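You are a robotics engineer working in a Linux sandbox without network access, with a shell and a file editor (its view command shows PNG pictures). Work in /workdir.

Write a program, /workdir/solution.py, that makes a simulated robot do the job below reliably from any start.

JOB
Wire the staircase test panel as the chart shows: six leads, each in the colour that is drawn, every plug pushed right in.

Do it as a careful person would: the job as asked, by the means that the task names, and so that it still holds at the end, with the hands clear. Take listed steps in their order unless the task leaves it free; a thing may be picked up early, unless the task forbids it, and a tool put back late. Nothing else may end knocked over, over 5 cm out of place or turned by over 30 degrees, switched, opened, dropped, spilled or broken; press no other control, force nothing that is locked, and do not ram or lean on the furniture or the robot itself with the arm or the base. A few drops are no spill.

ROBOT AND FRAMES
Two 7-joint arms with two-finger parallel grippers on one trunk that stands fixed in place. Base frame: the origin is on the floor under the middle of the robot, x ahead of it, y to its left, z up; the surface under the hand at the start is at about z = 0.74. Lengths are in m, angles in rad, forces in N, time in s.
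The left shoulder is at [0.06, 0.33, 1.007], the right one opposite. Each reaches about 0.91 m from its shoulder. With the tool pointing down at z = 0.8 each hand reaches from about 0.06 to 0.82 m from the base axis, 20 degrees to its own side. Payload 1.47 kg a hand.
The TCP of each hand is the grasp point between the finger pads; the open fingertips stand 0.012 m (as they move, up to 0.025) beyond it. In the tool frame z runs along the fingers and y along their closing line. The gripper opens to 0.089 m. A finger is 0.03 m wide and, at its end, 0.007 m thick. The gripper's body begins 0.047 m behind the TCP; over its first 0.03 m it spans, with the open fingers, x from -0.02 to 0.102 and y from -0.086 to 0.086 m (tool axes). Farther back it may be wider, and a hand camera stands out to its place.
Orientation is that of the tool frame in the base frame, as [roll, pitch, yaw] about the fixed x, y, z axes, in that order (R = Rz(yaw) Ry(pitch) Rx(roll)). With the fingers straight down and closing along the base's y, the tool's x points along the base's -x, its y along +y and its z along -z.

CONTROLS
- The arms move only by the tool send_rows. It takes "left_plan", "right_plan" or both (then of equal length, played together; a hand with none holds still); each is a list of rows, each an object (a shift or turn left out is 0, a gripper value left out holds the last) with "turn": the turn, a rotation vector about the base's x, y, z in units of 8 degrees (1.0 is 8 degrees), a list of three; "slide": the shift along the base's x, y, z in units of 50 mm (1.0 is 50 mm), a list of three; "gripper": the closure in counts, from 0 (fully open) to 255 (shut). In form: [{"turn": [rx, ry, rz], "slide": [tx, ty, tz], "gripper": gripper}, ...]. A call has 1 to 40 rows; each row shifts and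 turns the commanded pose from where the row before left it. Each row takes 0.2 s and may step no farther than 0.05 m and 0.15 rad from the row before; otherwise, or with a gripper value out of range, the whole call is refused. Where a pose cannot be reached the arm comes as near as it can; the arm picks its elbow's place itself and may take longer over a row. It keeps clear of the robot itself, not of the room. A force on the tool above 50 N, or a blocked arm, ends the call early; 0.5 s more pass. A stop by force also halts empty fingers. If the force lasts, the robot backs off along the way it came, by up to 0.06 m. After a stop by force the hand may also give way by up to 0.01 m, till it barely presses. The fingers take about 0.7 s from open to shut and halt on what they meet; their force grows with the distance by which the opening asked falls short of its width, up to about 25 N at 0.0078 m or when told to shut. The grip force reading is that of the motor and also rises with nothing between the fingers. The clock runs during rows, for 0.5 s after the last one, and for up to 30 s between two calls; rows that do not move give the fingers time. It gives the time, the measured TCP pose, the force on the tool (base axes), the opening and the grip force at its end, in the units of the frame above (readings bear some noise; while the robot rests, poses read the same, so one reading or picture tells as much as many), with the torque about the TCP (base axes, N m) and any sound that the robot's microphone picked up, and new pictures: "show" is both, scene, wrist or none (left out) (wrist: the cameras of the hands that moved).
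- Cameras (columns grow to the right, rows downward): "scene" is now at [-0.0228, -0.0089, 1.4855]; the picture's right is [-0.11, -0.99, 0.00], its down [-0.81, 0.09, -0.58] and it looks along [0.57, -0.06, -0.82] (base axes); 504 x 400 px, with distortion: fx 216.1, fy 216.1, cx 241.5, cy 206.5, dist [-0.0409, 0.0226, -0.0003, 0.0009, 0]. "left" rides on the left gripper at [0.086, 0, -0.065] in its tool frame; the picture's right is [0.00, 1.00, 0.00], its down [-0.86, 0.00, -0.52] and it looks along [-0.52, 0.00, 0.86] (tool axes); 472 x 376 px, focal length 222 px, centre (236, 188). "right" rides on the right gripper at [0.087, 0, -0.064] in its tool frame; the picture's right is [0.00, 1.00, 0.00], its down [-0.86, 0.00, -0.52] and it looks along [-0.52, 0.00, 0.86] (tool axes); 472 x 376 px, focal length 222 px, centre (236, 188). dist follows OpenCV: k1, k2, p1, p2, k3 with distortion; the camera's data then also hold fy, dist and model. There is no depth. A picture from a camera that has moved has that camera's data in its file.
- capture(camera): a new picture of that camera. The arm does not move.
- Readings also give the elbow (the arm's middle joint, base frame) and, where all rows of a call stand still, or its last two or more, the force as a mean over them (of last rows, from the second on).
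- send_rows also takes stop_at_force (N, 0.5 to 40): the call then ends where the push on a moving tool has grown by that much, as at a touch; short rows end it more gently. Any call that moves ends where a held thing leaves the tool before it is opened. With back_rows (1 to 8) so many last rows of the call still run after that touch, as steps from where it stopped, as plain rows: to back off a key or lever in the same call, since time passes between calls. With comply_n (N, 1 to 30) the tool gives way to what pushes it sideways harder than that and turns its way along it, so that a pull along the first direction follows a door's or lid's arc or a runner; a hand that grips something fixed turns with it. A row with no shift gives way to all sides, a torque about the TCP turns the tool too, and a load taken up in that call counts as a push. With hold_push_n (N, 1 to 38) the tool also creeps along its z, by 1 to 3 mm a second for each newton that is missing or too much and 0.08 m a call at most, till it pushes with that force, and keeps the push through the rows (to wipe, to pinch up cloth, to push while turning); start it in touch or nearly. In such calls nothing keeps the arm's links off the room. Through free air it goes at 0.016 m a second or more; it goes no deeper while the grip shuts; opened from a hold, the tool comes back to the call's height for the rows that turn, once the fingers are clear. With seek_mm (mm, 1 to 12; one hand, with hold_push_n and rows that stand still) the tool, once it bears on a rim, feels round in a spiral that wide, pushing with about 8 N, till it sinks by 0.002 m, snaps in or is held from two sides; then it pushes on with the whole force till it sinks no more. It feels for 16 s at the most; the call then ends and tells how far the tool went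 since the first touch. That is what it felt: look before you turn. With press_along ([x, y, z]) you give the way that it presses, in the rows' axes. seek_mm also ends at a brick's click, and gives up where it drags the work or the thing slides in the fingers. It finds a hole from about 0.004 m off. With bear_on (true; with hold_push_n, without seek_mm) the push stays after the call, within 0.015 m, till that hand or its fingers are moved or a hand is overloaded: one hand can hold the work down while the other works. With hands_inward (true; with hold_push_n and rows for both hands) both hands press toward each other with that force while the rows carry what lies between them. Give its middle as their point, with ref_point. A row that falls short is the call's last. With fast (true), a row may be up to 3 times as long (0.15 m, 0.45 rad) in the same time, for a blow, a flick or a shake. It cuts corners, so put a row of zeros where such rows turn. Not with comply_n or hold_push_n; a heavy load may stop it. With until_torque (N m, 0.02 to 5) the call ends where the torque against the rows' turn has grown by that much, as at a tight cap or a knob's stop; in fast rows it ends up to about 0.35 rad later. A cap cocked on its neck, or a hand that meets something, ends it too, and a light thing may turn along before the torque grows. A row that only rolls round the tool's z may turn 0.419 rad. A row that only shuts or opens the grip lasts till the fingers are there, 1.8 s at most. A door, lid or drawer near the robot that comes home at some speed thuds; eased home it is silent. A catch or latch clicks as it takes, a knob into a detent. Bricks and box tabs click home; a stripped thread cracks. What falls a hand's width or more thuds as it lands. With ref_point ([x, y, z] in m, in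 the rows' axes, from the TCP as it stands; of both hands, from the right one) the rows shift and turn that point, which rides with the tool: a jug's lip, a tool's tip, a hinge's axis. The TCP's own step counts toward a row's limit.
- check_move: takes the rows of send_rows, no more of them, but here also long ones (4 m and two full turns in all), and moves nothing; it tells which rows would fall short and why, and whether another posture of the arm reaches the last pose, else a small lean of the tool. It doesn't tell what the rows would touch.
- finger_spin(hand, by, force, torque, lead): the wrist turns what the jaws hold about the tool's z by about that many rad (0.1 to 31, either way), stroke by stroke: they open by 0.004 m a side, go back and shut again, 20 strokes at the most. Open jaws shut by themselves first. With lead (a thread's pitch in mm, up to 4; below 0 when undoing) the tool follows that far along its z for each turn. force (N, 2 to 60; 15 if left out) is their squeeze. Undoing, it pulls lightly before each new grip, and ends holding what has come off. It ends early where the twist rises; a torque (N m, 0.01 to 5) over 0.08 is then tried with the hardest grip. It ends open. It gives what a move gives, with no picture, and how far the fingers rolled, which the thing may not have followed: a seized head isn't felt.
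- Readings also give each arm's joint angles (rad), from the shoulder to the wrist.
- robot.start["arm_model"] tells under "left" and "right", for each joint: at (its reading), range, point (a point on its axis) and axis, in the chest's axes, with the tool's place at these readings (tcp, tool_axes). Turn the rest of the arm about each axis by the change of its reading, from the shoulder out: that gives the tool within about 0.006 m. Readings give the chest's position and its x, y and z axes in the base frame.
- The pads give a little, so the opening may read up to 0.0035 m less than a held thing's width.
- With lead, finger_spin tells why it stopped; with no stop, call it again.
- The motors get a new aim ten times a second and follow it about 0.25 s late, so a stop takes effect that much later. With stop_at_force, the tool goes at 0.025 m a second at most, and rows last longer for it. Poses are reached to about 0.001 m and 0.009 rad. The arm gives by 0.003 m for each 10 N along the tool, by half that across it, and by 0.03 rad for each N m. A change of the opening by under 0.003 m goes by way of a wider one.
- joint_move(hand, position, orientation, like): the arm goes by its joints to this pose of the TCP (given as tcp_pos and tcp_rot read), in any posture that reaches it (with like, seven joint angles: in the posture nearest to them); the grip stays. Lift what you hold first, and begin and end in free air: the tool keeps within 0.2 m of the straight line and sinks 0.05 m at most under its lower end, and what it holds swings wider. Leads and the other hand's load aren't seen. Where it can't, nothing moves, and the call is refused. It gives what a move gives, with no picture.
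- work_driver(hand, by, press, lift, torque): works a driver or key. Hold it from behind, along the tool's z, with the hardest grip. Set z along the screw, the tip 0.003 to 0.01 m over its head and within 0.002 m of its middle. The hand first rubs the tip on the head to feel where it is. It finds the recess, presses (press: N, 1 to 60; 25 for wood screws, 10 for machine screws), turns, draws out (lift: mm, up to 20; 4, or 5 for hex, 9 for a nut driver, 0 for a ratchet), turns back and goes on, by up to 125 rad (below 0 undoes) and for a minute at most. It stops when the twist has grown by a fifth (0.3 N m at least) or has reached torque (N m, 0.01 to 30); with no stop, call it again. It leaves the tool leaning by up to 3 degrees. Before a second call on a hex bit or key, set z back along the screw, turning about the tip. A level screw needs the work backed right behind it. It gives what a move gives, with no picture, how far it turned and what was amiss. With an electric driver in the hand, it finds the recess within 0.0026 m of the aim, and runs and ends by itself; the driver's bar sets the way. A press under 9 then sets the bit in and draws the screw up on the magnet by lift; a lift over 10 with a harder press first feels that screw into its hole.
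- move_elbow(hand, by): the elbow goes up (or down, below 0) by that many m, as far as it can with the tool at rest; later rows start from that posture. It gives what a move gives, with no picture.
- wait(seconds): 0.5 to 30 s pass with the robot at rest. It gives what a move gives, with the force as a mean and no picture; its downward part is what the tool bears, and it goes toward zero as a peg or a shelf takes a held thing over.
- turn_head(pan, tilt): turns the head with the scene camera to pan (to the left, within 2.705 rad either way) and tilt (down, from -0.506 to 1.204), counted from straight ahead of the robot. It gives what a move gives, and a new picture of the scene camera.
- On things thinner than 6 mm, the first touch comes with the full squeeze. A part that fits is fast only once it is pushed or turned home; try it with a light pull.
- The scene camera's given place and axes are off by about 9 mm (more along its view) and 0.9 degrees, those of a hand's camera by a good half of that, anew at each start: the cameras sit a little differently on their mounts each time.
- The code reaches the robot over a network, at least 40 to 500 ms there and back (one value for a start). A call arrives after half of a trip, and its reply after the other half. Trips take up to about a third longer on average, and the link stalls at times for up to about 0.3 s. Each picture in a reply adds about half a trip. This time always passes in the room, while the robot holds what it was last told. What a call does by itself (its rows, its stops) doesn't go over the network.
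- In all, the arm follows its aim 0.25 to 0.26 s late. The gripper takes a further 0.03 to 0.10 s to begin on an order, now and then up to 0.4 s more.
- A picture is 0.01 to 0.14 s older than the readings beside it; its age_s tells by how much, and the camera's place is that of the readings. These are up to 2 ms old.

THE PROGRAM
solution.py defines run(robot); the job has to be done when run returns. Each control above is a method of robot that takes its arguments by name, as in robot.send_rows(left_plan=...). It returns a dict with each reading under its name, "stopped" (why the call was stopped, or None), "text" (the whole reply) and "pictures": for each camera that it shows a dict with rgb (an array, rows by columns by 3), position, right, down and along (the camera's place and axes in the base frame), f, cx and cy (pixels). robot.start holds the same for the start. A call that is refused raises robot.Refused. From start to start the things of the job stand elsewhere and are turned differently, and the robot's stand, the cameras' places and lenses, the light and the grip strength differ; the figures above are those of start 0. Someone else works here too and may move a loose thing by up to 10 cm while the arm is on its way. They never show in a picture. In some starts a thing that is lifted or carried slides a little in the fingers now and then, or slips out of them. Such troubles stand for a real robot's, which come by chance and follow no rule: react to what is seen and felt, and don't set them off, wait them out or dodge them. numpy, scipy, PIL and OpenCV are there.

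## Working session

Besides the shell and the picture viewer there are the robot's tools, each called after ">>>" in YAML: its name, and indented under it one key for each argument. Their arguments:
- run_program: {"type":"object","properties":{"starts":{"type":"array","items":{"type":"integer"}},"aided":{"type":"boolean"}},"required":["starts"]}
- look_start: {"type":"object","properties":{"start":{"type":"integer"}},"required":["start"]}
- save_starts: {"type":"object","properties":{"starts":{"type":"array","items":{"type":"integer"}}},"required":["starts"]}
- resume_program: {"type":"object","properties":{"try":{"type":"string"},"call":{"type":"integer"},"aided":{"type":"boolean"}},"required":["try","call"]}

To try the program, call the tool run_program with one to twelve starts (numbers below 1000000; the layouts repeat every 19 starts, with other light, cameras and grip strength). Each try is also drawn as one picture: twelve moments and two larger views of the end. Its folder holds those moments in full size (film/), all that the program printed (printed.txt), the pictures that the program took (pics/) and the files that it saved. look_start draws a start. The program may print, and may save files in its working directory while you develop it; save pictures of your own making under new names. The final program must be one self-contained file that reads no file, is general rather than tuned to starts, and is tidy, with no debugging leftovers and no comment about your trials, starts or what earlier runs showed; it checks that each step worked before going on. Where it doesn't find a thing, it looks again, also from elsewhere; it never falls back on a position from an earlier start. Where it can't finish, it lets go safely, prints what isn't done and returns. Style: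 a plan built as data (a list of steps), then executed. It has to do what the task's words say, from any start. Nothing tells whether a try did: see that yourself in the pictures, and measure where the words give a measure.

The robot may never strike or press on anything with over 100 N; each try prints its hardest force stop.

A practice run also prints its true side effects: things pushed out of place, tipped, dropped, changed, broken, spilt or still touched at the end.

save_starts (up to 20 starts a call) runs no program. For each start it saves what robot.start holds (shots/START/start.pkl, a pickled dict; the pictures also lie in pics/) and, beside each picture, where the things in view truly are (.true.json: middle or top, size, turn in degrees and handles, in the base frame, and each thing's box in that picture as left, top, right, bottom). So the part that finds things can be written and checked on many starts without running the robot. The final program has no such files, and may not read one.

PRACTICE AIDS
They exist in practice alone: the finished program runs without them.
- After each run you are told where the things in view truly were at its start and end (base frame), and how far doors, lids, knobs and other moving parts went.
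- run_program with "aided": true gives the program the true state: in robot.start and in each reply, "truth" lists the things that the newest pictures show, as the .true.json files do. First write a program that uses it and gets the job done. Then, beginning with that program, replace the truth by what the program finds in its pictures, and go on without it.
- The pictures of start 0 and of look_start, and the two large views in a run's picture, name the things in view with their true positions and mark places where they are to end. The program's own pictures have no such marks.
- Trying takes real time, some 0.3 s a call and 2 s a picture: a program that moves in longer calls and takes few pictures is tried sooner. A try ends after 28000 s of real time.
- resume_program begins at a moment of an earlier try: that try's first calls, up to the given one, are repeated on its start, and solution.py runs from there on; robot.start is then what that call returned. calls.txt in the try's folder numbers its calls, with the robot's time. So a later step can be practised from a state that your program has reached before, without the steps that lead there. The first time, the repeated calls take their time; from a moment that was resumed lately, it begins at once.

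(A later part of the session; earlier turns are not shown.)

```bash
cd /workdir && cat src/c_chart.py src/d_plug.py
```

```text
# ---------------------------------------------------------------- colours and the chart

def ramp(value, low, high):
    return np.clip((value - low) / (high - low), 0, 1)


def likeness(rgb, colour):
    """From 0 to 1, how much each pixel looks like this colour."""
    red, green, blue = np.moveaxis(rgb, -1, 0)
    top = rgb.max(-1) + 8
    if colour == "red":
        return ramp((red - green) / top, 0.25, 0.6) * ramp((green - blue) / top, 0.2, 0.08)
    if colour == "yellow":
        return ramp((np.minimum(red, green) - blue) / top, 0.2, 0.5) * ramp(green / top, 0.45, 0.6)
    if colour == "blue":
        return ramp((blue - red) / top, 0.05, 0.5) * ramp((blue - green) / top, 0.1, 0.3)
    return ramp(rgb.mean(-1), 135, 95) * ramp((red - blue) / top, 0.3, 0.15) * ramp((blue - red) / top, 0.45, 0.3)


COLOURS = ("red", "yellow", "blue", "black")


def chart_picture(view, panel, cell):
    """The chart behind the panel, seen square on, and the pixels of its sockets; None if not found."""
    planes = [Pose(panel.outer([back, 0, 0.1]), panel.axes @ turn(Z, yaw) @ turn(Y, -slope))
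              for back in np.arange(0.16, 0.4, 0.015) for slope in (65, 75, 85) for yaw in (-8, 0, 8)]
    match, chart = match_layout(view, planes, (0.1, 0.15), 0.003)
    if match < 0.35:
        return None
    half = np.ceil((PANEL_HALF + 0.01) / cell)
    xs, ys = (np.arange(-n, n + 1) * cell for n in half)
    flat = view.sample(view.rgb, chart.outer(xs[:, None, None] * X + ys[None, :, None] * Y), 0.0)
    flat *= 200 / np.percentile(flat.reshape(-1, 3), 60, axis=0)
    depth = cv2.distanceTransform((flat.min(-1) < 130).astype(np.uint8), cv2.DIST_L2, 5)
    depth = cv2.GaussianBlur(depth, (0, 0), 0.002 / cell)
    near = int(0.012 / cell)
    dots = []
    for corner in np.rint(LAYOUT[:, :2] / cell + half - near).astype(int):
        patch = depth[corner[0]:corner[0] + 2 * near + 1, corner[1]:corner[1] + 2 * near + 1]
        if patch.max() * cell < 0.003:
            return None
        dots.append(corner + np.unravel_index(patch.argmax(), patch.shape))
    return flat, np.array(dots)


def read_chart(view, panel):
    """The leads that the chart draws, each as (colour, socket, socket)."""
    cell = 0.001
    found = chart_picture(view, panel, cell)
    if found is None:
        return []
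    flat, dots = found
    along = np.linspace(0, 1, 80)[None, :, None]
    bulges = np.linspace(-0.3, 0.3, 121)[:, None, None] * 4 * along * (1 - along)
    arcs = []
    for colour in COLOURS:
        filled = cv2.blur(likeness(flat, colour), (7, 7))[dots[:, 0], dots[:, 1]] > 0.5
        ink = 200 - flat.max(-1) if colour == "black" else np.ptp(flat, axis=-1)
        ink = cv2.dilate(ink, np.ones((3, 3), np.uint8))
        for a, b in itertools.combinations(np.flatnonzero(filled), 2):
            chord = dots[b] - dots[a]
            curves = dots[a] + along * chord + bulges * [-chord[1], chord[0]]
            drawn = cv2.remap(ink, curves[..., ::-1].astype(np.float32), None, cv2.INTER_LINEAR)
            arcs.append((np.percentile(drawn, 8, axis=1).max() / ink[tuple(dots[a])], colour, a, b))
    names, used, wiring = list(SOCKETS), set(), []
    for strength, colour, a, b in sorted(arcs, reverse=True):
        if strength > 0.2 and not used & {a, b}:
            used |= {a, b}
            wiring.append((colour, names[a], names[b]))
    return wiring


# ---------------------------------------------------------------- finding plugs

@dataclass
class Plug:
    """The middle of a plug's body and the way its pin points; or arrays of them."""
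    centre: np.ndarray
    axis: np.ndarray
    match: float = 0.0

    def point(self, along):
        return self.centre + along * self.axis

    def within(self, pose):
        return Plug(pose.inner(self.centre), self.axis @ pose.axes, self.match)

    def out_of(self, pose):
        return Plug(pose.outer(self.centre), self.axis @ pose.axes.T, self.match)


def outline_table():
    """Points of a plug's outline: (along, across, depth on the rim, outward along, outward across)."""
    rows = [(along, side * radius, 0, 0, side) for side in (-1, 1)
            for along, radius in [(a, BODY_RADIUS) for a in np.linspace(-0.012, 0.013, 7)]
            + [(-0.020, 0.003), (-0.024, 0.0025)]]
    for end, acrosses in ((1, (-0.0045, -0.003, -0.0025, 0, 0.0025, 0.003, 0.0045)), (-1, (-0.0048, 0.0048) * 2)):
        rows += [(end * BODY_HALF, a, end * np.sqrt(BODY_RADIUS ** 2 - a ** 2), end, 0) for a in acrosses]
    return np.array(rows)


OUTLINE = outline_table()
PLAIN_MATCH = 0.55
PIN_STATIONS = PIN_END + np.array([-0.011, -0.008, -0.005, -0.0025, 0.002])


class Evidence:
    """What a view shows of plugs of one colour: of the whole plug, or of the part beside the fingers."""

    def __init__(self, view, colour, part="whole"):
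        self.view = view
        self.outline = {"whole": OUTLINE, "front": OUTLINE[OUTLINE[:, 0] > 0.003], "rear": OUTLINE[OUTLINE[:, 0] < 0]}[part]
        self.pin_share = {"whole": 0.2, "front": 0.3, "rear": 0.0}[part]
        rgb = view.rgb
        self.like = likeness(rgb, colour)
        self.strength = -1.6 * np.log(rgb[..., 0] + 12) if colour == "black" else self.like
        self.shade = np.log(rgb + 25)

    def match(self, plugs, spreads):
        """For each plug of an array, how well its outline lies on edges `spreads` pixels wide."""
        view = self.view
        centre, axis = plugs.centre[:, None], plugs.axis[:, None]
        ray = centre - view.pose.place
        pixel = np.linalg.norm(ray, axis=-1, keepdims=True) / view.focal[0]
        across = unit(np.cross(ray, axis))
        ahead = unit(np.cross(across, ray))
        rim = np.cross(across, axis) * np.sign((ray * axis).sum(-1, keepdims=True))
        a, b, c, d, e = self.outline.T[:, :, None]
        points, outward = centre + a * axis + b * across + c * rim, (d * ahead + e * across) * pixel
        body = 0
        for spread in spreads:
            inside, outside = points - spread * outward, points + spread * outward
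            step = np.nan_to_num(view.sample(self.strength, inside) - view.sample(self.strength, outside))
            body = body + np.clip(step, -0.3, 1) * np.sqrt(view.sample(self.like, inside, 0.0))
        pin = centre + PIN_STATIONS[:, None] * axis
        beside = [view.sample(self.shade, pin + side * (PIN_RADIUS + 1.3 * pixel) * across, 0.0) for side in (-1, 1)]
        on = [view.sample(self.shade, pin + side * 0.6 * PIN_RADIUS * across, 0.0) for side in (-1, 0, 1)]
        contrast = np.min([np.mean([np.abs(o - s).max(-1) for o in on], 0) for s in beside], 0)
        pin_match = np.tanh(3 * contrast) @ [0.2, 0.2, 0.3, 0.3, -0.3]
        return (1 - self.pin_share) * body.mean(1) / len(spreads) + self.pin_share * pin_match


def fit_plug(evidence, guess, reach, swing, pull=0.0):
    """The plug that matches all the evidence best. Its middle may go by combinations of the rows
    of `reach`, its axis by those of `swing`; `pull` is the price of going that far from the guess."""
    reach, swing = np.reshape(reach, (-1, 3)), np.reshape(swing, (-1, 3))
    count = len(reach) + len(swing)

    def plugs(v):
        return Plug(guess.centre + v[..., :len(reach)] @ reach, unit(guess.axis + v[..., len(reach):] @ swing))

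    random = np.random.default_rng(0)
    pool = random.normal(size=(1500, count)) * random.uniform(0, 0.8, size=(1500, 1))
    for size in 0.3 * 0.7 ** np.arange(9):
        spreads = (1.5, 3.0) if size > 0.15 else (0.8, 2.0)
        match = np.mean([item.match(plugs(pool), spreads) for item in evidence], 0)
        order = np.argsort(pull * np.linalg.norm(pool, axis=1) - match)[:20]
        best = pool[order]
        pool = np.r_[best, np.repeat(best, 15, 0) + size * random.normal(size=(300, count))]
    found = plugs(best[0])
    found.match = float(match[order[0]])
    return found


def resting_level(panel, place):
    """The height of the surface under a place: the panel's face or the mat."""
    return panel.place[2] - (0 if (np.abs(panel.inner(place)[:2]) < PANEL_HALF).all() else PANEL_HEIGHT)


def lying_plugs(evidence, panel):
    """The plugs that lie on the mat or the panel, the clearest first."""
    view = evidence.view
    bulk = cv2.GaussianBlur(evidence.like, (0, 0), 3.5)
    peaks = ((bulk > 0.55) & (bulk >= cv2.dilate(bulk, disc(7)) - 0.002)).astype(np.uint8)
    pixels = cv2.connectedComponentsWithStats(peaks)[3][1:]
    yaws, alongs, acrosses = (g.reshape(-1, 1) for g in np.meshgrid(
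        np.radians(np.arange(0, 360, 12)), np.linspace(-0.012, 0.012, 9), np.linspace(-0.003, 0.003, 5)))
    axes = np.cos(yaws) * X + np.sin(yaws) * Y
    found = []
    for pixel in pixels:
        level = resting_level(panel, view.on_level(pixel, panel.place[2] + BODY_RADIUS))
        place = view.on_level(pixel, level + BODY_RADIUS)
        on_own_fingers = pixel[1] > 208 and abs(pixel[0] - view.centre[0]) < 1.4 * (pixel[1] - 175)
        if on_own_fingers or (np.abs(panel.inner(place)[:2] - MAT_MIDDLE) > MAT_HALF).any():
            continue
        trials = Plug(place + alongs * axes + acrosses * np.cross(Z, axes), axes)
        match = evidence.match(trials, (1.5, 3.0))
        if match.max() > 0.25:
            guess = Plug(trials.centre[match.argmax()], axes[match.argmax()])
            found.append(fit_plug([evidence], guess, [0.003 * X, 0.003 * Y], 0.2 * np.cross(Z, guess.axis)))
    plugs = []
    for plug in sorted(found, key=lambda plug: -plug.match):
        if plug.match > PLAIN_MATCH and all(np.linalg.norm(plug.centre - other.centre) > 0.012 for other in plugs):
            plugs.append(plug)
    return plugs
```

```bash
cd /workdir && cat src/e_arms.py && cat my/devwrap.py my/build.sh
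```

```text
# ---------------------------------------------------------------- the arms

class Arms:
    """Moves the hands to poses and keeps their newest readings."""

    def __init__(self, robot):
        self.robot = robot
        self.readings = dict(robot.start)
        self.sounds = ""
        self.aim = {hand: self.pose(hand) for hand in HANDS}
        self.mount = {hand: np.zeros(6) for hand in HANDS}
        self.white = {hand: np.ones(3) for hand in HANDS}

    def pose(self, hand):
        return Pose(np.array(self.readings[f"{hand}_tcp_pos"]),
                    Rotation.from_euler("xyz", self.readings[f"{hand}_tcp_rot"]).as_matrix())

    def opening(self, hand):
        return self.readings[f"{hand}_grip_width"]

    def send(self, rows, **options):
        """Play rows for one hand or both. Gives the reason if they were stopped."""
        stopped = None
        for first in range(0, len(next(iter(rows.values()))), 40):
            plans = {f"{hand}_plan": plan[first:first + 40] for hand, plan in rows.items()}
            self.readings = self.robot.send_rows(**plans, **options)
            self.sounds += self.readings.get("heard") or ""
            stopped = self.readings["stopped"]
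            if stopped:
                break
        for hand in rows:
            pose, aim = self.pose(hand), self.aim[hand]
            twist = Rotation.from_matrix(pose.axes @ aim.axes.T).magnitude()
            if stopped or np.linalg.norm(pose.place - aim.place) > 0.003 or twist > 0.015:
                self.aim[hand] = pose
        return stopped

    def move(self, *legs, pace=0.048, openings=None, rest=0, **options):
        """Go through the legs, each a pose for one hand or both, by `pace` a row."""
        rows = {hand: [] for leg in legs for hand in leg}
        for leg in legs:
            ways = {hand: (goal.place - self.aim[hand].place,
                           Rotation.from_matrix(goal.axes @ self.aim[hand].axes.T).as_rotvec())
                    for hand, goal in leg.items()}
            count = int(max(max(np.linalg.norm(slide) / pace, np.linalg.norm(twist) / 0.145)
                            for slide, twist in ways.values()) + 0.999)
            for hand in rows:
                slide, twist = ways.get(hand, np.zeros((2, 3)))
                rows[hand] += [{"slide": (slide / count / 0.05).tolist(),
                                "turn": (np.degrees(twist) / count / 8).tolist()} for _ in range(count)]
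            self.aim.update(leg)
        rows = {hand: plan + [{} for _ in range(rest)] or [{}] for hand, plan in rows.items()}
        for hand, opening in (openings or {}).items():
            rows[hand][0]["gripper"] = closure(opening)
        return self.send(rows, **options)

    def settle(self, hand, goal, within):
        """Take up what a move in free air fell short by."""
        for _ in range(2):
            if np.linalg.norm(goal.place - self.pose(hand).place) > within:
                self.aim[hand] = self.pose(hand)
                self.move({hand: goal})

    def ease(self, hand):
        """Rows let the elbow wander. Keep it leaning inward, where the wrist is well bent and no
        joint runs into its end."""
        elbow = np.array(self.readings[f"{hand}_elbow"])
        swivel, wanted = easy_elbow(hand, self.aim[hand], elbow)
        if swivel < 3 or self.readings[f"{hand}_joint angles"][5] < 0:
            self.reposture(hand)
        elif np.linalg.norm(wanted - elbow) > ELBOW_SLACK:
            self.readings = self.robot.move_elbow(hand=hand, by=float(wanted[2] - elbow[2]))

    def reposture(self, hand):
        """Go by the joints into the easy posture for the hand's present pose."""
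        goal = self.aim[hand]
        model = self.robot.start["arm_model"][hand]
        chest = Pose(np.array(self.readings["chest position"]), np.array(self.readings["chest axes"]).T)

        def misfit(angles):
            link, joints = chest, []
            for point, axis, change in zip(model["point"], model["axis"], angles - model["at"]):
                joints.append(link.outer(point))
                link = Pose.putting(point, joints[-1], link.axes @ turn(unit(axis), np.degrees(change)))
            twist = Rotation.from_matrix(link.axes @ np.transpose(model["tool_axes"]) @ goal.axes.T).as_rotvec()
            return np.r_[link.outer(model["tcp"]) - goal.place, twist, easy_elbow(hand, goal, joints[3])[1] - joints[3]]

        try:
            self.readings = self.robot.joint_move(
                hand=hand, position=goal.place.tolist(), like=least_squares(misfit, EASY_ANGLES).x.tolist(),
                orientation=Rotation.from_matrix(goal.axes).as_euler("xyz").tolist())
        except self.robot.Refused:
            self.readings = self.robot.move_elbow(hand=hand, by=0.1)
        self.aim[hand] = self.pose(hand)

    def grip(self, hand, opening):
        self.send({hand: [{"gripper": closure(opening)}]})

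    def look(self, hand):
        return View(self.robot.capture(camera=hand)["pictures"][hand], self.mount[hand], self.white[hand])


def closure(opening):
    return int(round(255 * (1 - opening / FULL_OPENING)))


def viewpoint(target, distance, facing, lean):
    """The pose of a hand whose camera looks at the target from this distance."""
    axes = tool_axes(facing, lean)
    along = axes @ turn(Y, -CAMERA_TILT) @ Z
    return Pose.putting(CAMERA, target - distance * along, axes)


def overhead(place):
    """The pose of an upright hand whose camera has a place in the free part of its picture."""
    return Pose.putting(CAMERA, place + [0.045, 0.0, 0.20], tool_axes(0, -4))


def in_reach(hand, pose):
    """Whether the arm's wrist stays well within its reach from the shoulder."""
    shoulder = pose.inner(SHOULDER * [1, SIDE[hand], 1])
    return np.hypot(shoulder[2] + WRIST_BEHIND, np.hypot(*shoulder[:2]) - WRIST_ASIDE) < WRIST_REACH


def easy_elbow(hand, pose, elbow):
    """The elbow swings round the line from shoulder to wrist. Gives by how many degrees it leans
    inward now, and the place on its circle where it is best."""
    shoulder = SHOULDER * [1, SIDE[hand], 1]
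    line = unit(pose.outer(-WRIST_BEHIND * Z) - shoulder)
    up, inward = unit(Z - line * line[2]), SIDE[hand] * unit(np.cross(line, Z))
    hub = shoulder + line * ((elbow - shoulder) @ line)
    leans = np.radians(np.arange(25, 61))[:, None]
    places = hub + np.linalg.norm(elbow - hub) * (np.cos(leans) * up + np.sin(leans) * inward)
    best = places[np.abs(SIDE[hand] * places[:, 1] - ELBOW_ASIDE).argmin()]
    return bearing([(elbow - hub) @ up, (elbow - hub) @ inward]), best


def rolled(hand, point, at, roll, lean=0.0):
    """The pose that puts a point of the hand at a place, with the camera to the back of the bench
    and the wrist rolled to the arm's own side by `roll` degrees, or more if its reach needs it."""
    for angle in np.arange(roll, 81, 3):
        pose = Pose.putting(point, at, turn(X, -SIDE[hand] * angle) @ tool_axes(0, lean))
        if in_reach(hand, pose):
            break
    return pose


def slant(grip):
    """The angle of a held plug from the line of the fingers toward the camera, in degrees."""
    return float(np.degrees(np.arctan2(grip.axis[0], grip.axis[2])))


def passing(giver, grip, at):
    """The pose of either hand as a plug is passed: its pin points down and to the giver's side."""
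    way = 1 if slant(grip) > 45 else -1
    return Pose.putting(grip.centre, at, tool_axes(way * SIDE[giver] * 90, slant(grip) - way * 50))


def on_level(place, level):
    return np.array([place[0], place[1], level])


# ---- dev harness
import pickle as _pk, time as _tm, traceback as _tb
class _Rec:
    def __init__(s,r): s._r=r; s.log=[]; s.start=r.start; s.Refused=r.Refused
    def __getattr__(s,n):
        f=getattr(s._r,n)
        def g(**k):
            st=[x.name for x in _tb.extract_stack()[:-1]]
            st=[x for x in (st[st.index('run')+2:] if 'run' in st else st) if x not in('go','travel','work','do')]
            rep=f(**k); s.log.append((n,k,rep,st)); return rep
        return g
_run=run
_print=print
_cps={}
def _checkpoint(j):
    L=[dict(vars(l),held={h:(p.centre,p.axis) for h,p in l.held.items()}) for l in j.leads]
    _cps[len(j.robot.log)]=_pk.dumps((j.panel.place,j.panel.axes,j.arms.mount,j.arms.white,j.wiring,L))
def run(robot):
    global print
    r=_Rec(robot); t=_tm.time()
    lines=[]
    def print(*a):
        s=f'[{len(r.log)}] '+' '.join(map(str,a)); lines.append(s)
        if 'MISHAP' in s or 'not done' in s.lower(): _print(s[:200])
    try: _run(r)
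    finally:
        open('out.txt','w').write('\n'.join(lines)+'\n')
        _pk.dump((robot.start,r.log),open('log.pkl','wb')); _pk.dump(_cps,open('cps.pkl','wb')); _print('real',round(_tm.time()-t),'cpu',round(_tm.process_time()),'began',_tm.strftime('%H:%M:%S',_tm.gmtime(t)))
cd /workdir; cat src/[a-f]_*.py > my/core.py; cat my/core.py $1 my/devwrap.py > solution.py; python3 -c "import ast;ast.parse(open('/workdir/solution.py').read())"
```

```bash
cd /workdir && cat src/f_job.py
```

```text
# ---------------------------------------------------------------- the job

# How a plug is held, in the tool frame: across the fingertips (cable toward the camera or away
# from it) as it comes off the mat, or along the fingers as it goes into a socket.
ACROSS = {way: Plug(np.array([way * 0.018, 0.0, FINGERTIP - 0.0057]), -way * X) for way in (1, -1)}
ALONG = Plug(FINGERTIP * Z, turn(Y, 8) @ Z)

# Where a plug can be. A loose plug that the giver cannot pick up is astray.
SEATED, TAKER, GIVER, LOOSE, ASTRAY = "seated", "taker", "giver", "loose", "astray"

# For each state of a lead's two plugs, the next action and the state that it leads to.
NEXT = {
    (LOOSE, LOOSE): ("pick", (GIVER, LOOSE)),
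    (GIVER, LOOSE): ("hand_over", (TAKER, LOOSE)),
    (TAKER, LOOSE): ("pick", (TAKER, GIVER)),
    (TAKER, GIVER): ("insert", (SEATED, GIVER)),
    (SEATED, GIVER): ("hand_over", (SEATED, TAKER)),
    (SEATED, TAKER): ("insert", (SEATED, SEATED)),
    (SEATED, LOOSE): ("pick", (SEATED, GIVER)),
    (TAKER, ASTRAY): ("insert", (SEATED, ASTRAY)),
    (SEATED, ASTRAY): ("unplug", (GIVER, ASTRAY)),
    (GIVER, ASTRAY): ("put_back", (LOOSE, LOOSE)),
}
LEAD_COUNT = 6
MISHAPS_ALLOWED = 8


@dataclass(eq=False)
class Lead:
    colour: str
    sockets: list
    giver: str
    home: np.ndarray
    loose: list
    seated: list = field(default_factory=list)
    held: dict = field(default_factory=dict)
    astray: bool = False
    mishaps: int = 0

    @property
    def taker(self):
        return OTHER[self.giver]

    @property
    def state(self):
        plugs = [SEATED] * len(self.seated) + [TAKER] * (self.taker in self.held) + [GIVER] * (self.giver in self.held)
        return tuple(plugs + [ASTRAY if self.astray and plugs else LOOSE] * (2 - len(plugs)))

    def __str__(self):
        return f"the {self.colour} lead from {self.sockets[0]} to {self.sockets[1]}"


@dataclass
class Step:
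    action: str
    lead: Lead = None


class Job:
    def __init__(self, robot):
        self.robot = robot
        self.arms = Arms(robot)
        self.panel = None
        self.wiring = []
        self.leads = []

    # ------------------------------------------------------------ places and moves

    @property
    def face(self):
        return self.panel.place[2]

    def socket(self, name):
        return self.panel.outer([*SOCKETS[name], 0.0])

    def beside(self, hand, place, height=0.10):
        """Where a hand waits while the other one works at a place."""
        return rolled(hand, FINGERTIP * Z, on_level(place, self.face + height) + [0.02, SIDE[hand] * 0.135, 0], 28)

    def go(self, *legs, **options):
        """A move that nothing should stop."""
        stopped = self.arms.move(*legs, **options)
        if stopped:
            raise Mishap(stopped)

    def travel(self, goals, **options):
        """Go to the goals by a way that clears the panel and what stands on it."""
        def raised(pose):
            return pose.shifted(max(0.0, self.face + 0.10 - pose.outer(FINGERTIP * Z)[2]) * Z)

        self.go({hand: raised(self.arms.aim[hand]) for hand in goals},
                {hand: raised(goal) for hand, goal in goals.items()}, goals, rest=1, **options)
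        for hand in goals:
            self.arms.ease(hand)

    def withdraw(self, hand):
        """Take an empty hand up and away from the cables, feeling whether one has caught on it."""
        start = self.arms.pose(hand)
        back = -unit(on_level(start.axes[:, 0], 0))
        low = start.shifted(0.025 * back + 0.035 * Z)
        high = rolled(hand, FINGERTIP * Z, on_level(start.place + 0.045 * back, self.face + 0.16), 0)
        for swing in (0, 70, -70):
            if swing:
                shaken = Pose(low.place + 0.03 * Z, tool_axes(SIDE[hand] * swing))
                self.go({hand: shaken}, {hand: shaken.shifted(-0.03 * shaken.axes[:, 0])}, pace=0.02)
            if not self.arms.move(*[{hand: low}] * (not swing), {hand: high}, stop_at_force=4):
                return
        raise Mishap(f"a cable has caught on the {hand} hand")

    # ------------------------------------------------------------ looking round

    def find_panel(self):
        planes = [Pose(np.array([0.5, 0.0, ROUGH_FACE_LEVEL]), turn(Z, yaw)) for yaw in range(-45, 46, 3)]
        views = [View(picture) for picture in self.robot.start["pictures"].values()]
        for shift in (0.06 * X, 0.06 * Y, -0.12 * Y, None):
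            match, self.panel = max((match_layout(view, planes, (0.25, 0.4), 0.003) for view in views),
                                    key=lambda found: found[0])
            print('panel',match)
            if match > 0.33:
                return
            if shift is not None:
                self.go({hand: self.arms.aim[hand].shifted(shift) for hand in HANDS}, rest=1)
                views = [self.arms.look(hand) for hand in HANDS]
        raise Mishap("the panel was not found")

    def read_chart(self):
        aside = Pose(on_level(self.panel.outer([-0.05, 0.33, 0]), self.face + 0.23), tool_axes(-140))
        for eye in ([-0.06, 0, 0.27], [-0.03, -0.05, 0.25], [-0.03, 0.05, 0.25], [-0.09, 0, 0.29]):
            self.go({"left": aside, "right": Pose.putting(CAMERA, self.panel.outer(eye), tool_axes(175, 40))}, rest=1)
            self.wiring = read_chart(self.arms.look("right"), self.panel)
            print(self.wiring)
            if len(self.wiring) == LEAD_COUNT:
                return
        raise Mishap("the chart could not be read")

    def over_leads(self, hand, back=-0.045, out=0.29):
        return overhead(self.panel.outer([back, SIDE[hand] * out, -PANEL_HEIGHT]))

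    def calibrate(self):
        arms, pictures, sightings = self.arms, [], []
        planes = [Pose(self.panel.place, turn(Z, yaw) @ self.panel.axes) for yaw in range(-4, 5)]
        for hand in ("right", "left"):
            for distance, facing, lean in ((0.24, -130, -15), (0.22, -55, -35), (0.20, 75, 20)):
                self.go({hand: viewpoint(self.panel.place, distance, SIDE[hand] * facing, lean)}, rest=1)
                view = arms.look(hand)
                arms.ease(hand)
                pictures.append((hand, view.picture))
                pixels = socket_pixels(view, match_layout(view, planes, (0.04, 0.04), 0.0015)[1])
                if len(pixels) > 3:
                    sightings.append((hand, view.picture, pixels))
            if sum(sighting[0] == hand for sighting in sightings) < 2:
                raise Mishap(f"the {hand} camera did not see the sockets")
            arms.white[hand] = face_colour(View(pictures[-2][1]), self.panel)
            self.travel({hand: self.over_leads(hand)}, openings={hand: PICK_OPENING})
        panel, mounts, _ = calibrate(sightings, self.panel)
        pictures += [(hand, self.robot.start["pictures"][hand]) for hand in HANDS]
        sightings = [(hand, picture, socket_pixels(View(picture, mounts[hand]), panel)) for hand, picture in pictures]
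        self.panel, arms.mount, misfit = calibrate([sighting for sighting in sightings if sighting[2]], panel)
        print('cal',self.panel.place.round(4),misfit)
        if misfit > 0.3:
            raise Mishap("the views of the panel do not agree")

    def find_leads(self):
        """Find the leads on either side of the panel and give each its pair of sockets."""
        wanted = {colour: [wire[1:] for wire in self.wiring if wire[0] == colour] for colour in COLOURS}
        found = {colour: {} for colour in COLOURS}
        for where in ((-0.045, 0.29), (0.0, 0.34), (-0.09, 0.25), (0.07, 0.28)):
            self.go({hand: self.over_leads(hand, *where) for hand in HANDS}, rest=1)
            for hand in HANDS:
                view = self.arms.look(hand)
                for colour in COLOURS:
                    plugs = [plug for plug in lying_plugs(Evidence(view, colour), self.panel)
                             if plug.centre[2] < self.face][:2]
                    print(hand,colour,[(p.centre.round(3).tolist(),round(p.match,2)) for p in plugs])
                    if len(plugs) > len(found[colour].get(hand, [])):
                        found[colour][hand] = plugs
            if all(sum(len(plugs) == 2 for plugs in found[colour].values()) >= len(wanted[colour]) for colour in COLOURS):
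                break

        def stretch(pairing):
            return sum(np.sum((self.socket(name) - SHOULDER * [1, -SIDE[giver], 1]) ** 2) ** 4
                       for giver, names in pairing for name in names)

        for colour, sides in found.items():
            givers = sorted(sides, key=lambda hand: -sum(plug.match for plug in sides[hand]))[:len(wanted[colour])]
            for giver, names in min((list(zip(givers, order)) for order in itertools.permutations(wanted[colour])), key=stretch):
                places = [plug.centre for plug in sides[giver]]
                names = sorted(names, key=lambda name: (-SOCKETS[name][0], SIDE[giver] * SOCKETS[name][1]))
                self.leads.append(Lead(colour, names, giver, np.mean(places, 0), places))
        # The slack of each lead falls to the back, so the panel is wired from the back to the front.
        self.leads.sort(key=lambda lead: (-SOCKETS[lead.sockets[1]][0], SOCKETS[lead.sockets[0]][0]))
        print([(str(l),l.giver) for l in self.leads])

    # ------------------------------------------------------------ picking up

    def has_room(self, plug):
        """Whether the fingers can get at a lying plug without meeting the panel or its fittings."""
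        spot = self.panel.inner(plug.point(0.018))[:2]
        if plug.centre[2] < self.face:
            return (np.abs(spot) - PANEL_HALF).max() > 0.024
        things = FITTINGS + [SOCKETS[name] for lead in self.leads for name in lead.seated]
        return np.linalg.norm(spot - things, axis=1).min() > 0.042

    def locate(self, lead):
        """Find the loose plugs of a lead, looking last from right above them."""
        others = [other.home for other in self.leads if other is not lead and other.colour == lead.colour and other.loose]
        expected = np.mean(lead.loose, 0)
        spots = [expected + shift for shift in (0 * X, -0.07 * X, 0.10 * X, 0.14 * Y, -0.14 * Y)]
        for _ in range(8):
            spot = spots.pop(0)
            spot[:2] = self.panel.outer([*np.clip(self.panel.inner(spot)[:2], [-0.12, -0.42], [0.14, 0.42]), 0])[:2]
            over_panel = abs(self.panel.inner(spot)[1]) < PANEL_HALF[1] + 0.02
            target = on_level(spot, self.face - (0 if over_panel else PANEL_HEIGHT))
            self.travel({lead.giver: overhead(target), lead.taker: self.beside(lead.taker, spot)},
                        openings={lead.giver: PICK_OPENING})
            plugs = lying_plugs(Evidence(self.arms.look(lead.giver), lead.colour), self.panel)
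            print('locate',[(p.centre.round(3).tolist(),round(bearing(-p.axis)),round(p.match,2)) for p in plugs])
            plugs = [plug for plug in plugs if all(np.linalg.norm(plug.centre - home) > 0.08 for home in others)]
            plugs = plugs[:lead.state.count(LOOSE)]
            if plugs:
                middle = np.mean([plug.centre for plug in plugs], 0)
                if np.linalg.norm((middle - spot)[:2]) < 0.035:
                    return plugs
                spots.insert(0, middle)
            if not spots:
                break
        return []

    def pick(self, lead):
        """The giver takes a lying plug by the front of its body."""
        hand, arms = lead.giver, self.arms
        plugs = self.locate(lead)
        free = [plug for plug in plugs if self.has_room(plug)]
        if not free:
            lead.astray = lead.state != (LOOSE, LOOSE)
            raise Mishap("no plug was found where the fingers can get at it")
        plug = min(free, key=lambda plug: SIDE[hand] * plug.centre[1])
        way = 1 if plug.axis[0] < 0.3 else -1
        grasp = Pose.putting(ACROSS[way].centre, plug.centre, tool_axes(bearing(-way * plug.axis)))
        near = grasp.shifted(0.02 * Z)
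        self.go({hand: grasp.shifted(0.07 * Z)}, {hand: near})
        arms.settle(hand, near, 0.002)
        arms.move({hand: grasp}, pace=0.005, stop_at_force=6)
        if arms.pose(hand).place[2] > grasp.place[2] + 0.005:
            raise Mishap("the fingers met something above the plug")
        arms.grip(hand, 0)
        if not self.holds_plug(hand):
            raise Mishap("the fingers did not close on the plug")
        lead.held[hand] = ACROSS[way]
        lead.loose = [other.centre for other in plugs if other is not plug] or [plug.centre]

    def holds_plug(self, hand):
        return 0.009 < self.arms.opening(hand) < 0.0145

    # ------------------------------------------------------------ passing and plugging in

    def show(self, lead, hand, at):
        """Hold a plug up to the other hand's camera. Gives that view, in the holding hand's frame."""
        other = OTHER[hand]
        self.travel({hand: rolled(hand, lead.held[hand].centre, at, 20),
                     other: rolled(other, CAMERA, at + [0.035, SIDE[other] * 0.13, 0.10], 30, -5)})
        return self.arms.look(other).within(self.arms.pose(hand))

    def measure(self, lead, hand, views):
        """How the plug sits in the hand, from views in that hand's frame."""
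        guess = lead.held[hand]
        part = "front" if abs(slant(guess)) < 45 else "rear"
        grip = fit_plug([Evidence(view, lead.colour, part) for view in views], guess,
                        [0.006 * X, 0.006 * Z], 0.3 * np.cross(Y, guess.axis), pull=0.04)
        print('measure',hand,((grip.centre-guess.centre)*1e3).round(1),round(slant(grip)-slant(guess),1),round(grip.match,2))
        if grip.match > 0.3:
            lead.held[hand] = grip
        return lead.held[hand]

    def hand_over(self, lead):
        """The taker takes the giver's plug by the rear of its body, with the cable below its fingers."""
        giver, taker, arms = lead.giver, lead.taker, self.arms
        if lead.seated:
            middle = np.mean([self.socket(name) for name in lead.sockets], 0)
            at = middle + [-0.02, SIDE[giver] * 0.04, 0.21]
        else:
            at = on_level(lead.loose[0], self.face + 0.135) + [0.03, SIDE[giver] * 0.03, 0]
        for _ in range(20):
            if not in_reach(taker, passing(giver, ALONG, at)):
                at = at + [-0.003, SIDE[taker] * 0.01, 0]
        grip = self.measure(lead, giver, [self.show(lead, giver, at)])
        offer, take = passing(giver, grip, at), passing(giver, ALONG, at)
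        self.go({giver: offer, taker: take.shifted(0.035 * Z - 0.05 * take.axes[:, 2])}, openings={taker: 0.032})
        take = passing(giver, ALONG, arms.pose(giver).outer(grip.centre))
        self.go({taker: take}, pace=0.02)
        arms.settle(taker, take, 0.002)
        arms.grip(taker, 0)
        if not self.holds_plug(taker):
            arms.grip(taker, 0.032)
            self.go({taker: take.shifted(0.035 * Z - 0.05 * take.axes[:, 2])})
            raise Mishap("the plug was not taken over")
        taken = lead.held.pop(giver).out_of(arms.pose(giver)).within(arms.pose(taker))
        lead.held[taker] = Plug(taken.centre * [1, 0, 1], unit(taken.axis * [1, 0, 1]))
        arms.grip(giver, 0.028)
        self.go({giver: offer.shifted(-0.06 * offer.axes[:, 2] + 0.02 * SIDE[giver] * Y)})

    def carry(self, lead, to):
        """Both hands carry the lead over the panel, high enough for its cable to hang clear."""
        def holding_over(place):
            place = on_level(place, self.face + 0.22)
            return {lead.taker: rolled(lead.taker, FINGERTIP * Z, place, 20),
                    lead.giver: rolled(lead.giver, FINGERTIP * Z, place + SIDE[lead.giver] * 0.18 * Y, 10)}

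        start = self.arms.aim[lead.giver]
        if np.linalg.norm((self.arms.aim[lead.taker].place - to)[:2]) > 0.05 or start.place[2] < self.face + 0.08:
            self.go({lead.giver: start.shifted(0.09 * Z)}, holding_over(start.place - SIDE[lead.giver] * 0.18 * Y),
                    holding_over(to), pace=0.04)

    def insert(self, lead):
        """The taker pushes its plug into the lead's next socket until it snaps home."""
        hand, arms = lead.taker, self.arms
        name = next(name for name in lead.sockets if name not in lead.seated)
        socket = self.socket(name)

        def over(height):
            grip = lead.held[hand]
            for facing in range(0, 91, 15):
                axes = tool_axes(SIDE[hand] * facing, np.clip(slant(grip), -10, 16))
                if in_reach(hand, Pose.putting(ALONG.point(PIN_END), socket + 0.02 * Z, tool_axes(SIDE[hand] * facing, 10))):
                    break
            return Pose.putting(grip.point(PIN_END), socket + height * Z, axes)

        if lead.giver in lead.held:
            self.carry(lead, socket)
        side_view = self.show(lead, hand, socket + 0.12 * Z)
        self.go({hand: over(0.03), lead.giver: self.beside(lead.giver, socket + SIDE[lead.giver] * 0.02 * Y, 0.15)}, pace=0.03, rest=1)
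        view = arms.look(hand)
        self.measure(lead, hand, [side_view, view.within(arms.pose(hand))])
        seen = socket_centre(view, view.rgb.mean(-1), socket)
        print(name,'seen',None if seen is None else ((seen-socket)*1e3).round(1))
        self.go({hand: over(0.006)}, pace=0.012)
        arms.settle(hand, over(0.006), 0.0012)
        snaps = arms.sounds.count("snap")
        for options in ({"hold_push_n": 22, "seek_mm": 5}, {"hold_push_n": 28, "comply_n": 3}):
            if arms.sounds.count("snap") == snaps:
                arms.send({hand: [{}] * 12}, press_along=[0, 0, -1], **options)
                print('push',((arms.pose(hand).place-over(0).place)*1e3).round(1),arms.readings[hand+'_force'],arms.readings.get('heard'),str(arms.readings['stopped'])[:90])
        arms.aim[hand] = arms.pose(hand)
        if arms.sounds.count("snap") == snaps:
            arms.move({hand: arms.aim[hand].shifted(0.03 * Z)}, pace=0.004)
            raise Mishap(f"the plug did not go home in {name}")
        del lead.held[hand]
        lead.seated.append(name)
        arms.grip(hand, PICK_OPENING)
        self.withdraw(hand)

    # ------------------------------------------------------------ the plan

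    def take_stock(self, lead):
        """After a mishap, find out which hands still hold a plug."""
        self.arms.send({hand: [{}] * 4 for hand in HANDS})
        for hand in HANDS:
            if hand in lead.held and not self.holds_plug(hand):
                lead.loose = lead.loose[:lead.state.count(LOOSE)] + [self.arms.pose(hand).place]
                del lead.held[hand]
                lead.astray = lead.giver in lead.held
            if hand not in lead.held:
                self.arms.grip(hand, PICK_OPENING)

    def plan(self):
        steps = []
        for lead in self.leads:
            state = lead.state
            while state in NEXT and lead.mishaps < MISHAPS_ALLOWED:
                action, state = NEXT[state]
                steps.append(Step(action, lead))
        return steps


PICK_OPENING = 0.024


def run(robot):
    job = Job(robot)
    for action in ("find_panel", "read_chart", "calibrate", "find_leads"):
        getattr(job, action)()
    steps = job.plan()
    total = 0
    while steps:
        step = steps.pop(0)
        print('STEP', step.action, step.lead, round(job.arms.readings['time_s']))
        _checkpoint(job)
        try:
            getattr(job, step.action)(step.lead)
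        except Mishap as mishap:
            print('MISHAP', mishap)
            step.lead.mishaps += 1
            total += 1
            if total > 4: return
            job.take_stock(step.lead)
            steps = job.plan()
```

```bash
cd /workdir && cat my/mock.py my/t8.py my/show.py my/pm.py my/lg.py my/jq.py; ls runs | tail -20; ls
```

```text
import sys,pickle,numpy as np,traceback
sys.path.insert(0,'/workdir/my')
import core as C
from core import *
from kin import Kin
FAST=__name__!='__main__'
class Fake:
    class Refused(Exception): pass
    def __init__(s,shift):
        s.start=pickle.load(open('/workdir/shots/0/start.pkl','rb')); s.t=0; s.n=0; s.pics=0
        s.P={h:Pose(np.array(s.start[h+'_tcp_pos']),Rotation.from_euler('xyz',s.start[h+'_tcp_rot']).as_matrix()) for h in HANDS}
        s.w={h:0.089 for h in HANDS}; s.worst={}; s.times={}; s.near={}
        s.K={h:Kin(s.start,h) for h in HANDS}; s.q={h:np.array(s.start[h+'_joint angles']) for h in HANDS}; s.Q={h:[] for h in HANDS}; s.jm=0; s.gap=[]; s.me=0; s.swing=[]
    def where(s): return '/'.join([x.name for x in traceback.extract_stack() if x.filename.endswith('core.py') and x.name not in('run','go','move','send','travel','work','do')])
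    def send_rows(s,left_plan=None,right_plan=None,**k):
        s.n+=1; pl={h:p for h,p in zip(HANDS,(left_plan,right_plan)) if p is not None}
        n=len(next(iter(pl.values()))); assert 1<=n<=40 and all(len(p)==n for p in pl.values()); w=s.where(); t0=s.t
        for i in range(n):
            dt=0.2
            for h,p in pl.items():
                r=p[i]; d=np.array(r.get('slide',[0,0,0]))*0.05; a=np.radians(np.array(r.get('turn',[0,0,0]))*8)
                assert np.linalg.norm(d)<=0.05 and np.linalg.norm(a)<=0.15
                s.P[h]=Pose(s.P[h].place+d,Rotation.from_rotvec(a).as_matrix()@s.P[h].axes)
                s.q[h],e=s.K[h].ik(s.P[h].place,s.P[h].axes,s.q[h]); s.Q[h].append((w,s.q[h],e,s.swivel(h)[0],s.n))
                if 'gripper' in r: s.w[h]=max(0.012,0.089*(1-r['gripper']/255))
                if 'stop_at_force' in k: dt=max(dt,np.linalg.norm(d)/0.025)
                sh=s.P[h].inner(SHOULDER*[1,SIDE[h],1]); x=np.hypot(sh[2]+0.247,np.hypot(*sh[:2])-0.076)
                s.worst[w]=max(s.worst.get(w,0),x)
            s.t+=dt
            s.gap.append((s.arms_gap(),w))
            if FAST: continue
            a,b=(s.P[h].outer(hull(s.w[h])) for h in HANDS)
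            s.near[w]=min(s.near.get(w,1),np.linalg.norm(a[:,None]-b,axis=-1).min())
        s.t+=0.7; s.times[w]=s.times.get(w,0)+s.t-t0
        return s.reply(k)
    def swivel(s,h):
        p,R,P,A=s.K[h].fk(s.q[h]); S=SHOULDER*[1,SIDE[h],1]; W=p-0.247*R[:,2]; E=P[3]
        u=unit(W-S); up=unit(Z-u*u[2]); sd=np.cross(up,u)
        return -SIDE[h]*np.degrees(np.arctan2((E-S)@sd,(E-S)@up)),E
    def joint_move(s,hand,position,orientation,like):
        s.jm+=1; s.t+=3; s.P[hand]=Pose(np.array(position),Rotation.from_euler('xyz',orientation).as_matrix())
        q=np.array(like,float)
        for _ in range(8): q,e=s.K[hand].ik(s.P[hand].place,s.P[hand].axes,q+0.3*(np.array(like)-q))
        s.swing.append(round(max(np.linalg.norm(s.K[hand].fk(s.q[hand]+t*(q-s.q[hand]))[0]-s.P[hand].place) for t in(.25,.5,.75))*1e3)); s.q[hand]=q; return s.reply({})
    def move_elbow(s,hand,by):
        h=hand; K=s.K[h]; z=s.swivel(h)[1][2]+by; s.me+=1; s.t+=1.5
        for _ in range(100):
            z0=s.swivel(h)[1][2]
            if (z-z0)*by<=0: break
            q=s.q[h]; pp,RR,P,A=K.fk(q); n=np.linalg.svd(np.r_[np.cross(A,pp-P).T,A.T])[2][-1]
            s.q[h]=q+0.01*n; d=s.swivel(h)[1][2]-z0
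            s.q[h],_=K.ik(s.P[h].place,s.P[h].axes,q+0.03*n*np.sign(d*by))
        return s.reply({})
    def arms_gap(s):
        L=[]
        for h in HANDS:
            P=s.K[h].fk(s.q[h])[2]; t=np.linspace(0,1,8)[:,None]; S=SHOULDER*[1,SIDE[h],1]
            L.append(np.r_[S+t*(P[3]-S),P[3]+t*(P[5]-P[3])])
        return np.linalg.norm(L[0][:,None]-L[1],axis=-1).min()
    def reply(s,k):
        o={'stopped':None,'time_s':s.t,'chest position':s.start['chest position'],'chest axes':s.start['chest axes']}
        if 'hold_push_n' in k: o['heard']='snap'
        for h in HANDS: o.update({h+'_tcp_pos':s.P[h].place,h+'_tcp_rot':Rotation.from_matrix(s.P[h].axes).as_euler('xyz'),h+'_grip_width':s.w[h],h+'_force':[0,0,0],h+'_joint angles':s.q[h].tolist(),h+'_elbow':s.swivel(h)[1].tolist()})
        return o
    def capture(s,camera): s.pics+=1; s.t+=0.4; return {'pictures':{camera:s.start['pictures'][camera]}}
def box(x,y,z,n=3): return np.array(np.meshgrid(*[np.linspace(*v,n) for v in(x,y,z)])).reshape(3,-1).T
def hull(w): return np.r_[box((-.015,.015),(-w/2-.008,w/2+.008),(-.01,.024)),box((-.015,.015),(-w/2-.04,w/2+.04),(-.047,-.033)),box((-.025,.025),(-.06,.06),(-.14,-.05),4),box((.065,.102),(-.025,.025),(-.09,-.047)),box((-.07,-.03),(-.025,.025),(-.15,-.08)),box((-.045,.045),(-.045,.045),(-.3,-.14),4)]
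def setup(shift):
    sh=np.array([*shift,0]); panel=Pose(np.array([0.4673,-0.1052,0.7915])+sh,np.eye(3))
    r=Fake(shift)
    PL={'red':[(.393,.264),(.448,.23),(.394,-.376),(.449,-.41)],'blue':[(.393,.198),(.448,.164)],'yellow':[(.393,.132),(.448,.098),(.394,-.44),(.449,-.474)],'black':[(.394,-.31),(.449,-.344)]}
    PL={c:[Plug(np.array([*p,.758])+sh,-X,0.8) for p in v] for c,v in PL.items()}
    last=[None]; look=C.Arms.look
    def lk(a,h): last[0]=h; return C.View(a.robot.capture(camera=h)['pictures'][h])
    C.Arms.look=lk
    def lying(e,panel):
        cam=r.P[last[0]].outer(CAMERA)
        return [p for p in PL[e.colour] if np.linalg.norm((p.centre-cam)[:2])<0.2]
    class Ev:
        def __init__(s,v,c,part=None): s.colour=c
    C.Evidence=Ev; C.lying_plugs=lying
    g=C.Arms.__dict__.get('_g',C.Arms.grip); C.Arms._g=g
    def grip(a,h,o):
        if o==0:
            for v in PL.values(): v[:]=[p for p in v if np.linalg.norm(r.P[h].outer(FINGERTIP*Z)-p.centre)>0.025]
        g(a,h,o)
    C.Arms.grip=grip
    C.fit_plug=lambda ev,guess,*a,**k: Plug(guess.centre,guess.axis,0.8)
    C.match_layout=lambda *a:(0.5,panel); C.socket_pixels=lambda *a:{i:0 for i in range(14)}
    C.calibrate=lambda *a:(panel,{h:np.zeros(6) for h in HANDS},0.07); C.socket_centre=lambda v,g,p:p
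    C.read_chart=lambda *a:[('red','L','FUSE IN'),('red','FUSE OUT','DOWN C'),('yellow','DOWN 1','UP 1'),('yellow','DOWN 2','UP 2'),('blue','UP C','LAMP L'),('black','N','LAMP N')]
    C._checkpoint=lambda j:0
    return r,PL
if __name__=='__main__':
  for i,shift in enumerate([(0,0),(-.05,0),(.1,.05)]):
    r,_=setup(shift)
    C.print=lambda *a: print(*a) if (i==0 and isinstance(a[0],list) and 'lead' in str(a[0])) or 'MISHAP' in str(a[0]) or 'done' in str(a[0]) else 0
    C.run(r); print(shift,round(r.t),r.n,r.pics,{k:round(v,3) for k,v in r.worst.items() if v>0.616})
    if i==0: print({k:round(v) for k,v in r.times.items()})
    print({k:round(v*1e3) for k,v in r.near.items() if v<0.05})
    for h in HANDS:
        Q=np.array([x[1] for x in r.Q[h]]); sw=np.array([x[3] for x in r.Q[h]]); j=Q[:,5].argmin()
        print(' ',h,'resets',r.jm,'max|q|',np.abs(Q).max(0).round(1),'min j6',Q[j,5].round(2),r.Q[h][j][0],r.Q[h][j][4],'swivel',sw.min().round(),sw.max().round(),'short',{x[0] for x in r.Q[h] if x[2]>0.002})
        print('   ',[int(x) for x in sw[::len(sw)//30]], {w:round(min(x[1][5] for x in r.Q[h] if x[0]==w),2) for w in {x[0] for x in r.Q[h] if x[1][5]<0.5}})
from mock import *
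def ease(a,h):
    q=a.readings[h+'_joint angles']; g=a.aim[h]
    if (abs(q[2])>LIM and (a.opening(h)>0.015 or HELD)) or q[5]<0:
        az=-SIDE[h]*np.radians(bearing(g.outer(-.247*Z)-SHOULDER*[1,SIDE[h],1]))
        a.readings=a.robot.joint_move(hand=h,position=g.place,orientation=Rotation.from_matrix(g.axes).as_euler('xyz'),like=[az,0.2,0,q[3],0,1,az]); got.append((round(q[2],1),round(a.readings[h+'_joint angles'][2],1),a.robot.swing[-1]))
C.Arms.ease=ease
for LIM,HELD in eval(sys.argv[1]):
  for shift in [(0,0),(-.05,0),(.1,.05),(0,.05)]:
    r,_=setup(shift); C.print=lambda *a:0; got=[]
    C.run(r); print(LIM,HELD,shift,len(got),[g[2] for g in got],got[:4],round(min(r.gap)[0],3),min(r.gap)[1])
    for h in HANDS:
        Q=np.array([x[1] for x in r.Q[h]]); sw=np.array([x[3] for x in r.Q[h]]); j=Q[:,5].argmin()
        print(' ',h,np.abs(Q).max(0).round(1),sw.min().round(),sw.max().round(),{x[0] for x in r.Q[h] if x[2]>0.002} or '',{w:round(min(x[1][5] for x in r.Q[h] if x[0]==w),2) for w in {x[0] for x in r.Q[h] if x[1][5]<0.3 and 'grip' not in x[0]}})
import sys; sys.path.insert(0,'/workdir/my')
from lg import *
st,log=load(sys.argv[1])
a=int(sys.argv[2]) if len(sys.argv)>2 else 1; b=int(sys.argv[3]) if len(sys.argv)>3 else len(log)
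for i,(n,k,r,s) in enumerate(log,1):
    if not a<=i<=b: continue
    if n=='capture': 
        t=[x for x in r.get('truth',[]) if 'panel' in str(x.get('name','')) and 'chart' not in str(x.get('name',''))]
        print(i,'cap',k['camera'],[ (x.get('middle') or x.get('top'), x.get('turn')) for x in t][:1]); continue
    hs=[h for h in('left','right') if h+'_plan' in k or k.get('hand')==h]
    print(i,'/'.join(s[:-1])[-22:],' '.join(f"{h[0]}{np.round(r[h+'_tcp_pos'],3).tolist()} F{np.round(r[h+'_force']).astype(int).tolist()} w{r[h+'_grip_width']*1e3:.1f}".replace(', ',',') for h in hs),str(r['stopped'] or '')[:40], r.get('sound') or '')
import sys; sys.path.insert(0,'/workdir/my')
from lg import *
st,log=load(sys.argv[1]); a,b=int(sys.argv[2]),int(sys.argv[3])
cols=int(sys.argv[4]) if len(sys.argv)>4 else 4
sc=float(sys.argv[5]) if len(sys.argv)>5 else 1.0
mont([lab(bgr(p),f'{i} {c} {"/".join(e[3][:-1])[-28:]}') for i,c,p,e in pics(log) if a<=i<=b],'/workdir/my/m.png',cols,sc)
import pickle,glob,sys,numpy as np,cv2
sys.path.insert(0,'/workdir/my')
from mont import mont
np.set_printoptions(precision=4,suppress=True,linewidth=170)
def load(d): return pickle.load(open(glob.glob(f'/workdir/runs/{d}/log.pkl')[0],'rb'))
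def pics(log): return [(i+1,c,p,e) for i,e in enumerate(log) for c,p in e[2].get('pictures',{}).items()]
def bgr(p): return np.ascontiguousarray(p['rgb'][...,::-1])
def lab(im,t): 
    im=im.copy(); cv2.putText(im,t,(3,14),0,0.5,(0,0,0),3);cv2.putText(im,t,(3,14),0,0.5,(0,255,0),1); return im
import sys; sys.path.insert(0,'/workdir/my')
from lg import *
st,log=load(sys.argv[1])
for h in ('left','right'):
    last=np.zeros(7); print(h)
    for i,(n,k,r,s) in enumerate(log,1):
        if h+'_plan' in k or k.get('hand')==h:
            q=np.array(r[h+'_joint angles'])
            if np.abs(q-last).max()>0.45: print(i,'/'.join(s[:-2])[-16:],np.round(q,1).tolist(),'elb',np.round(r[h+'_elbow'],2).tolist(),'!' if h+' hand out' in r['text'] else ''); last=q
002_start1
003_start0
004_start0
005_start0
005_start1
005_start10
005_start11
005_start14
006_start0
007_start0
008_start0
009_start2
my
pics
runs
shots
solution.py
src
start0
```

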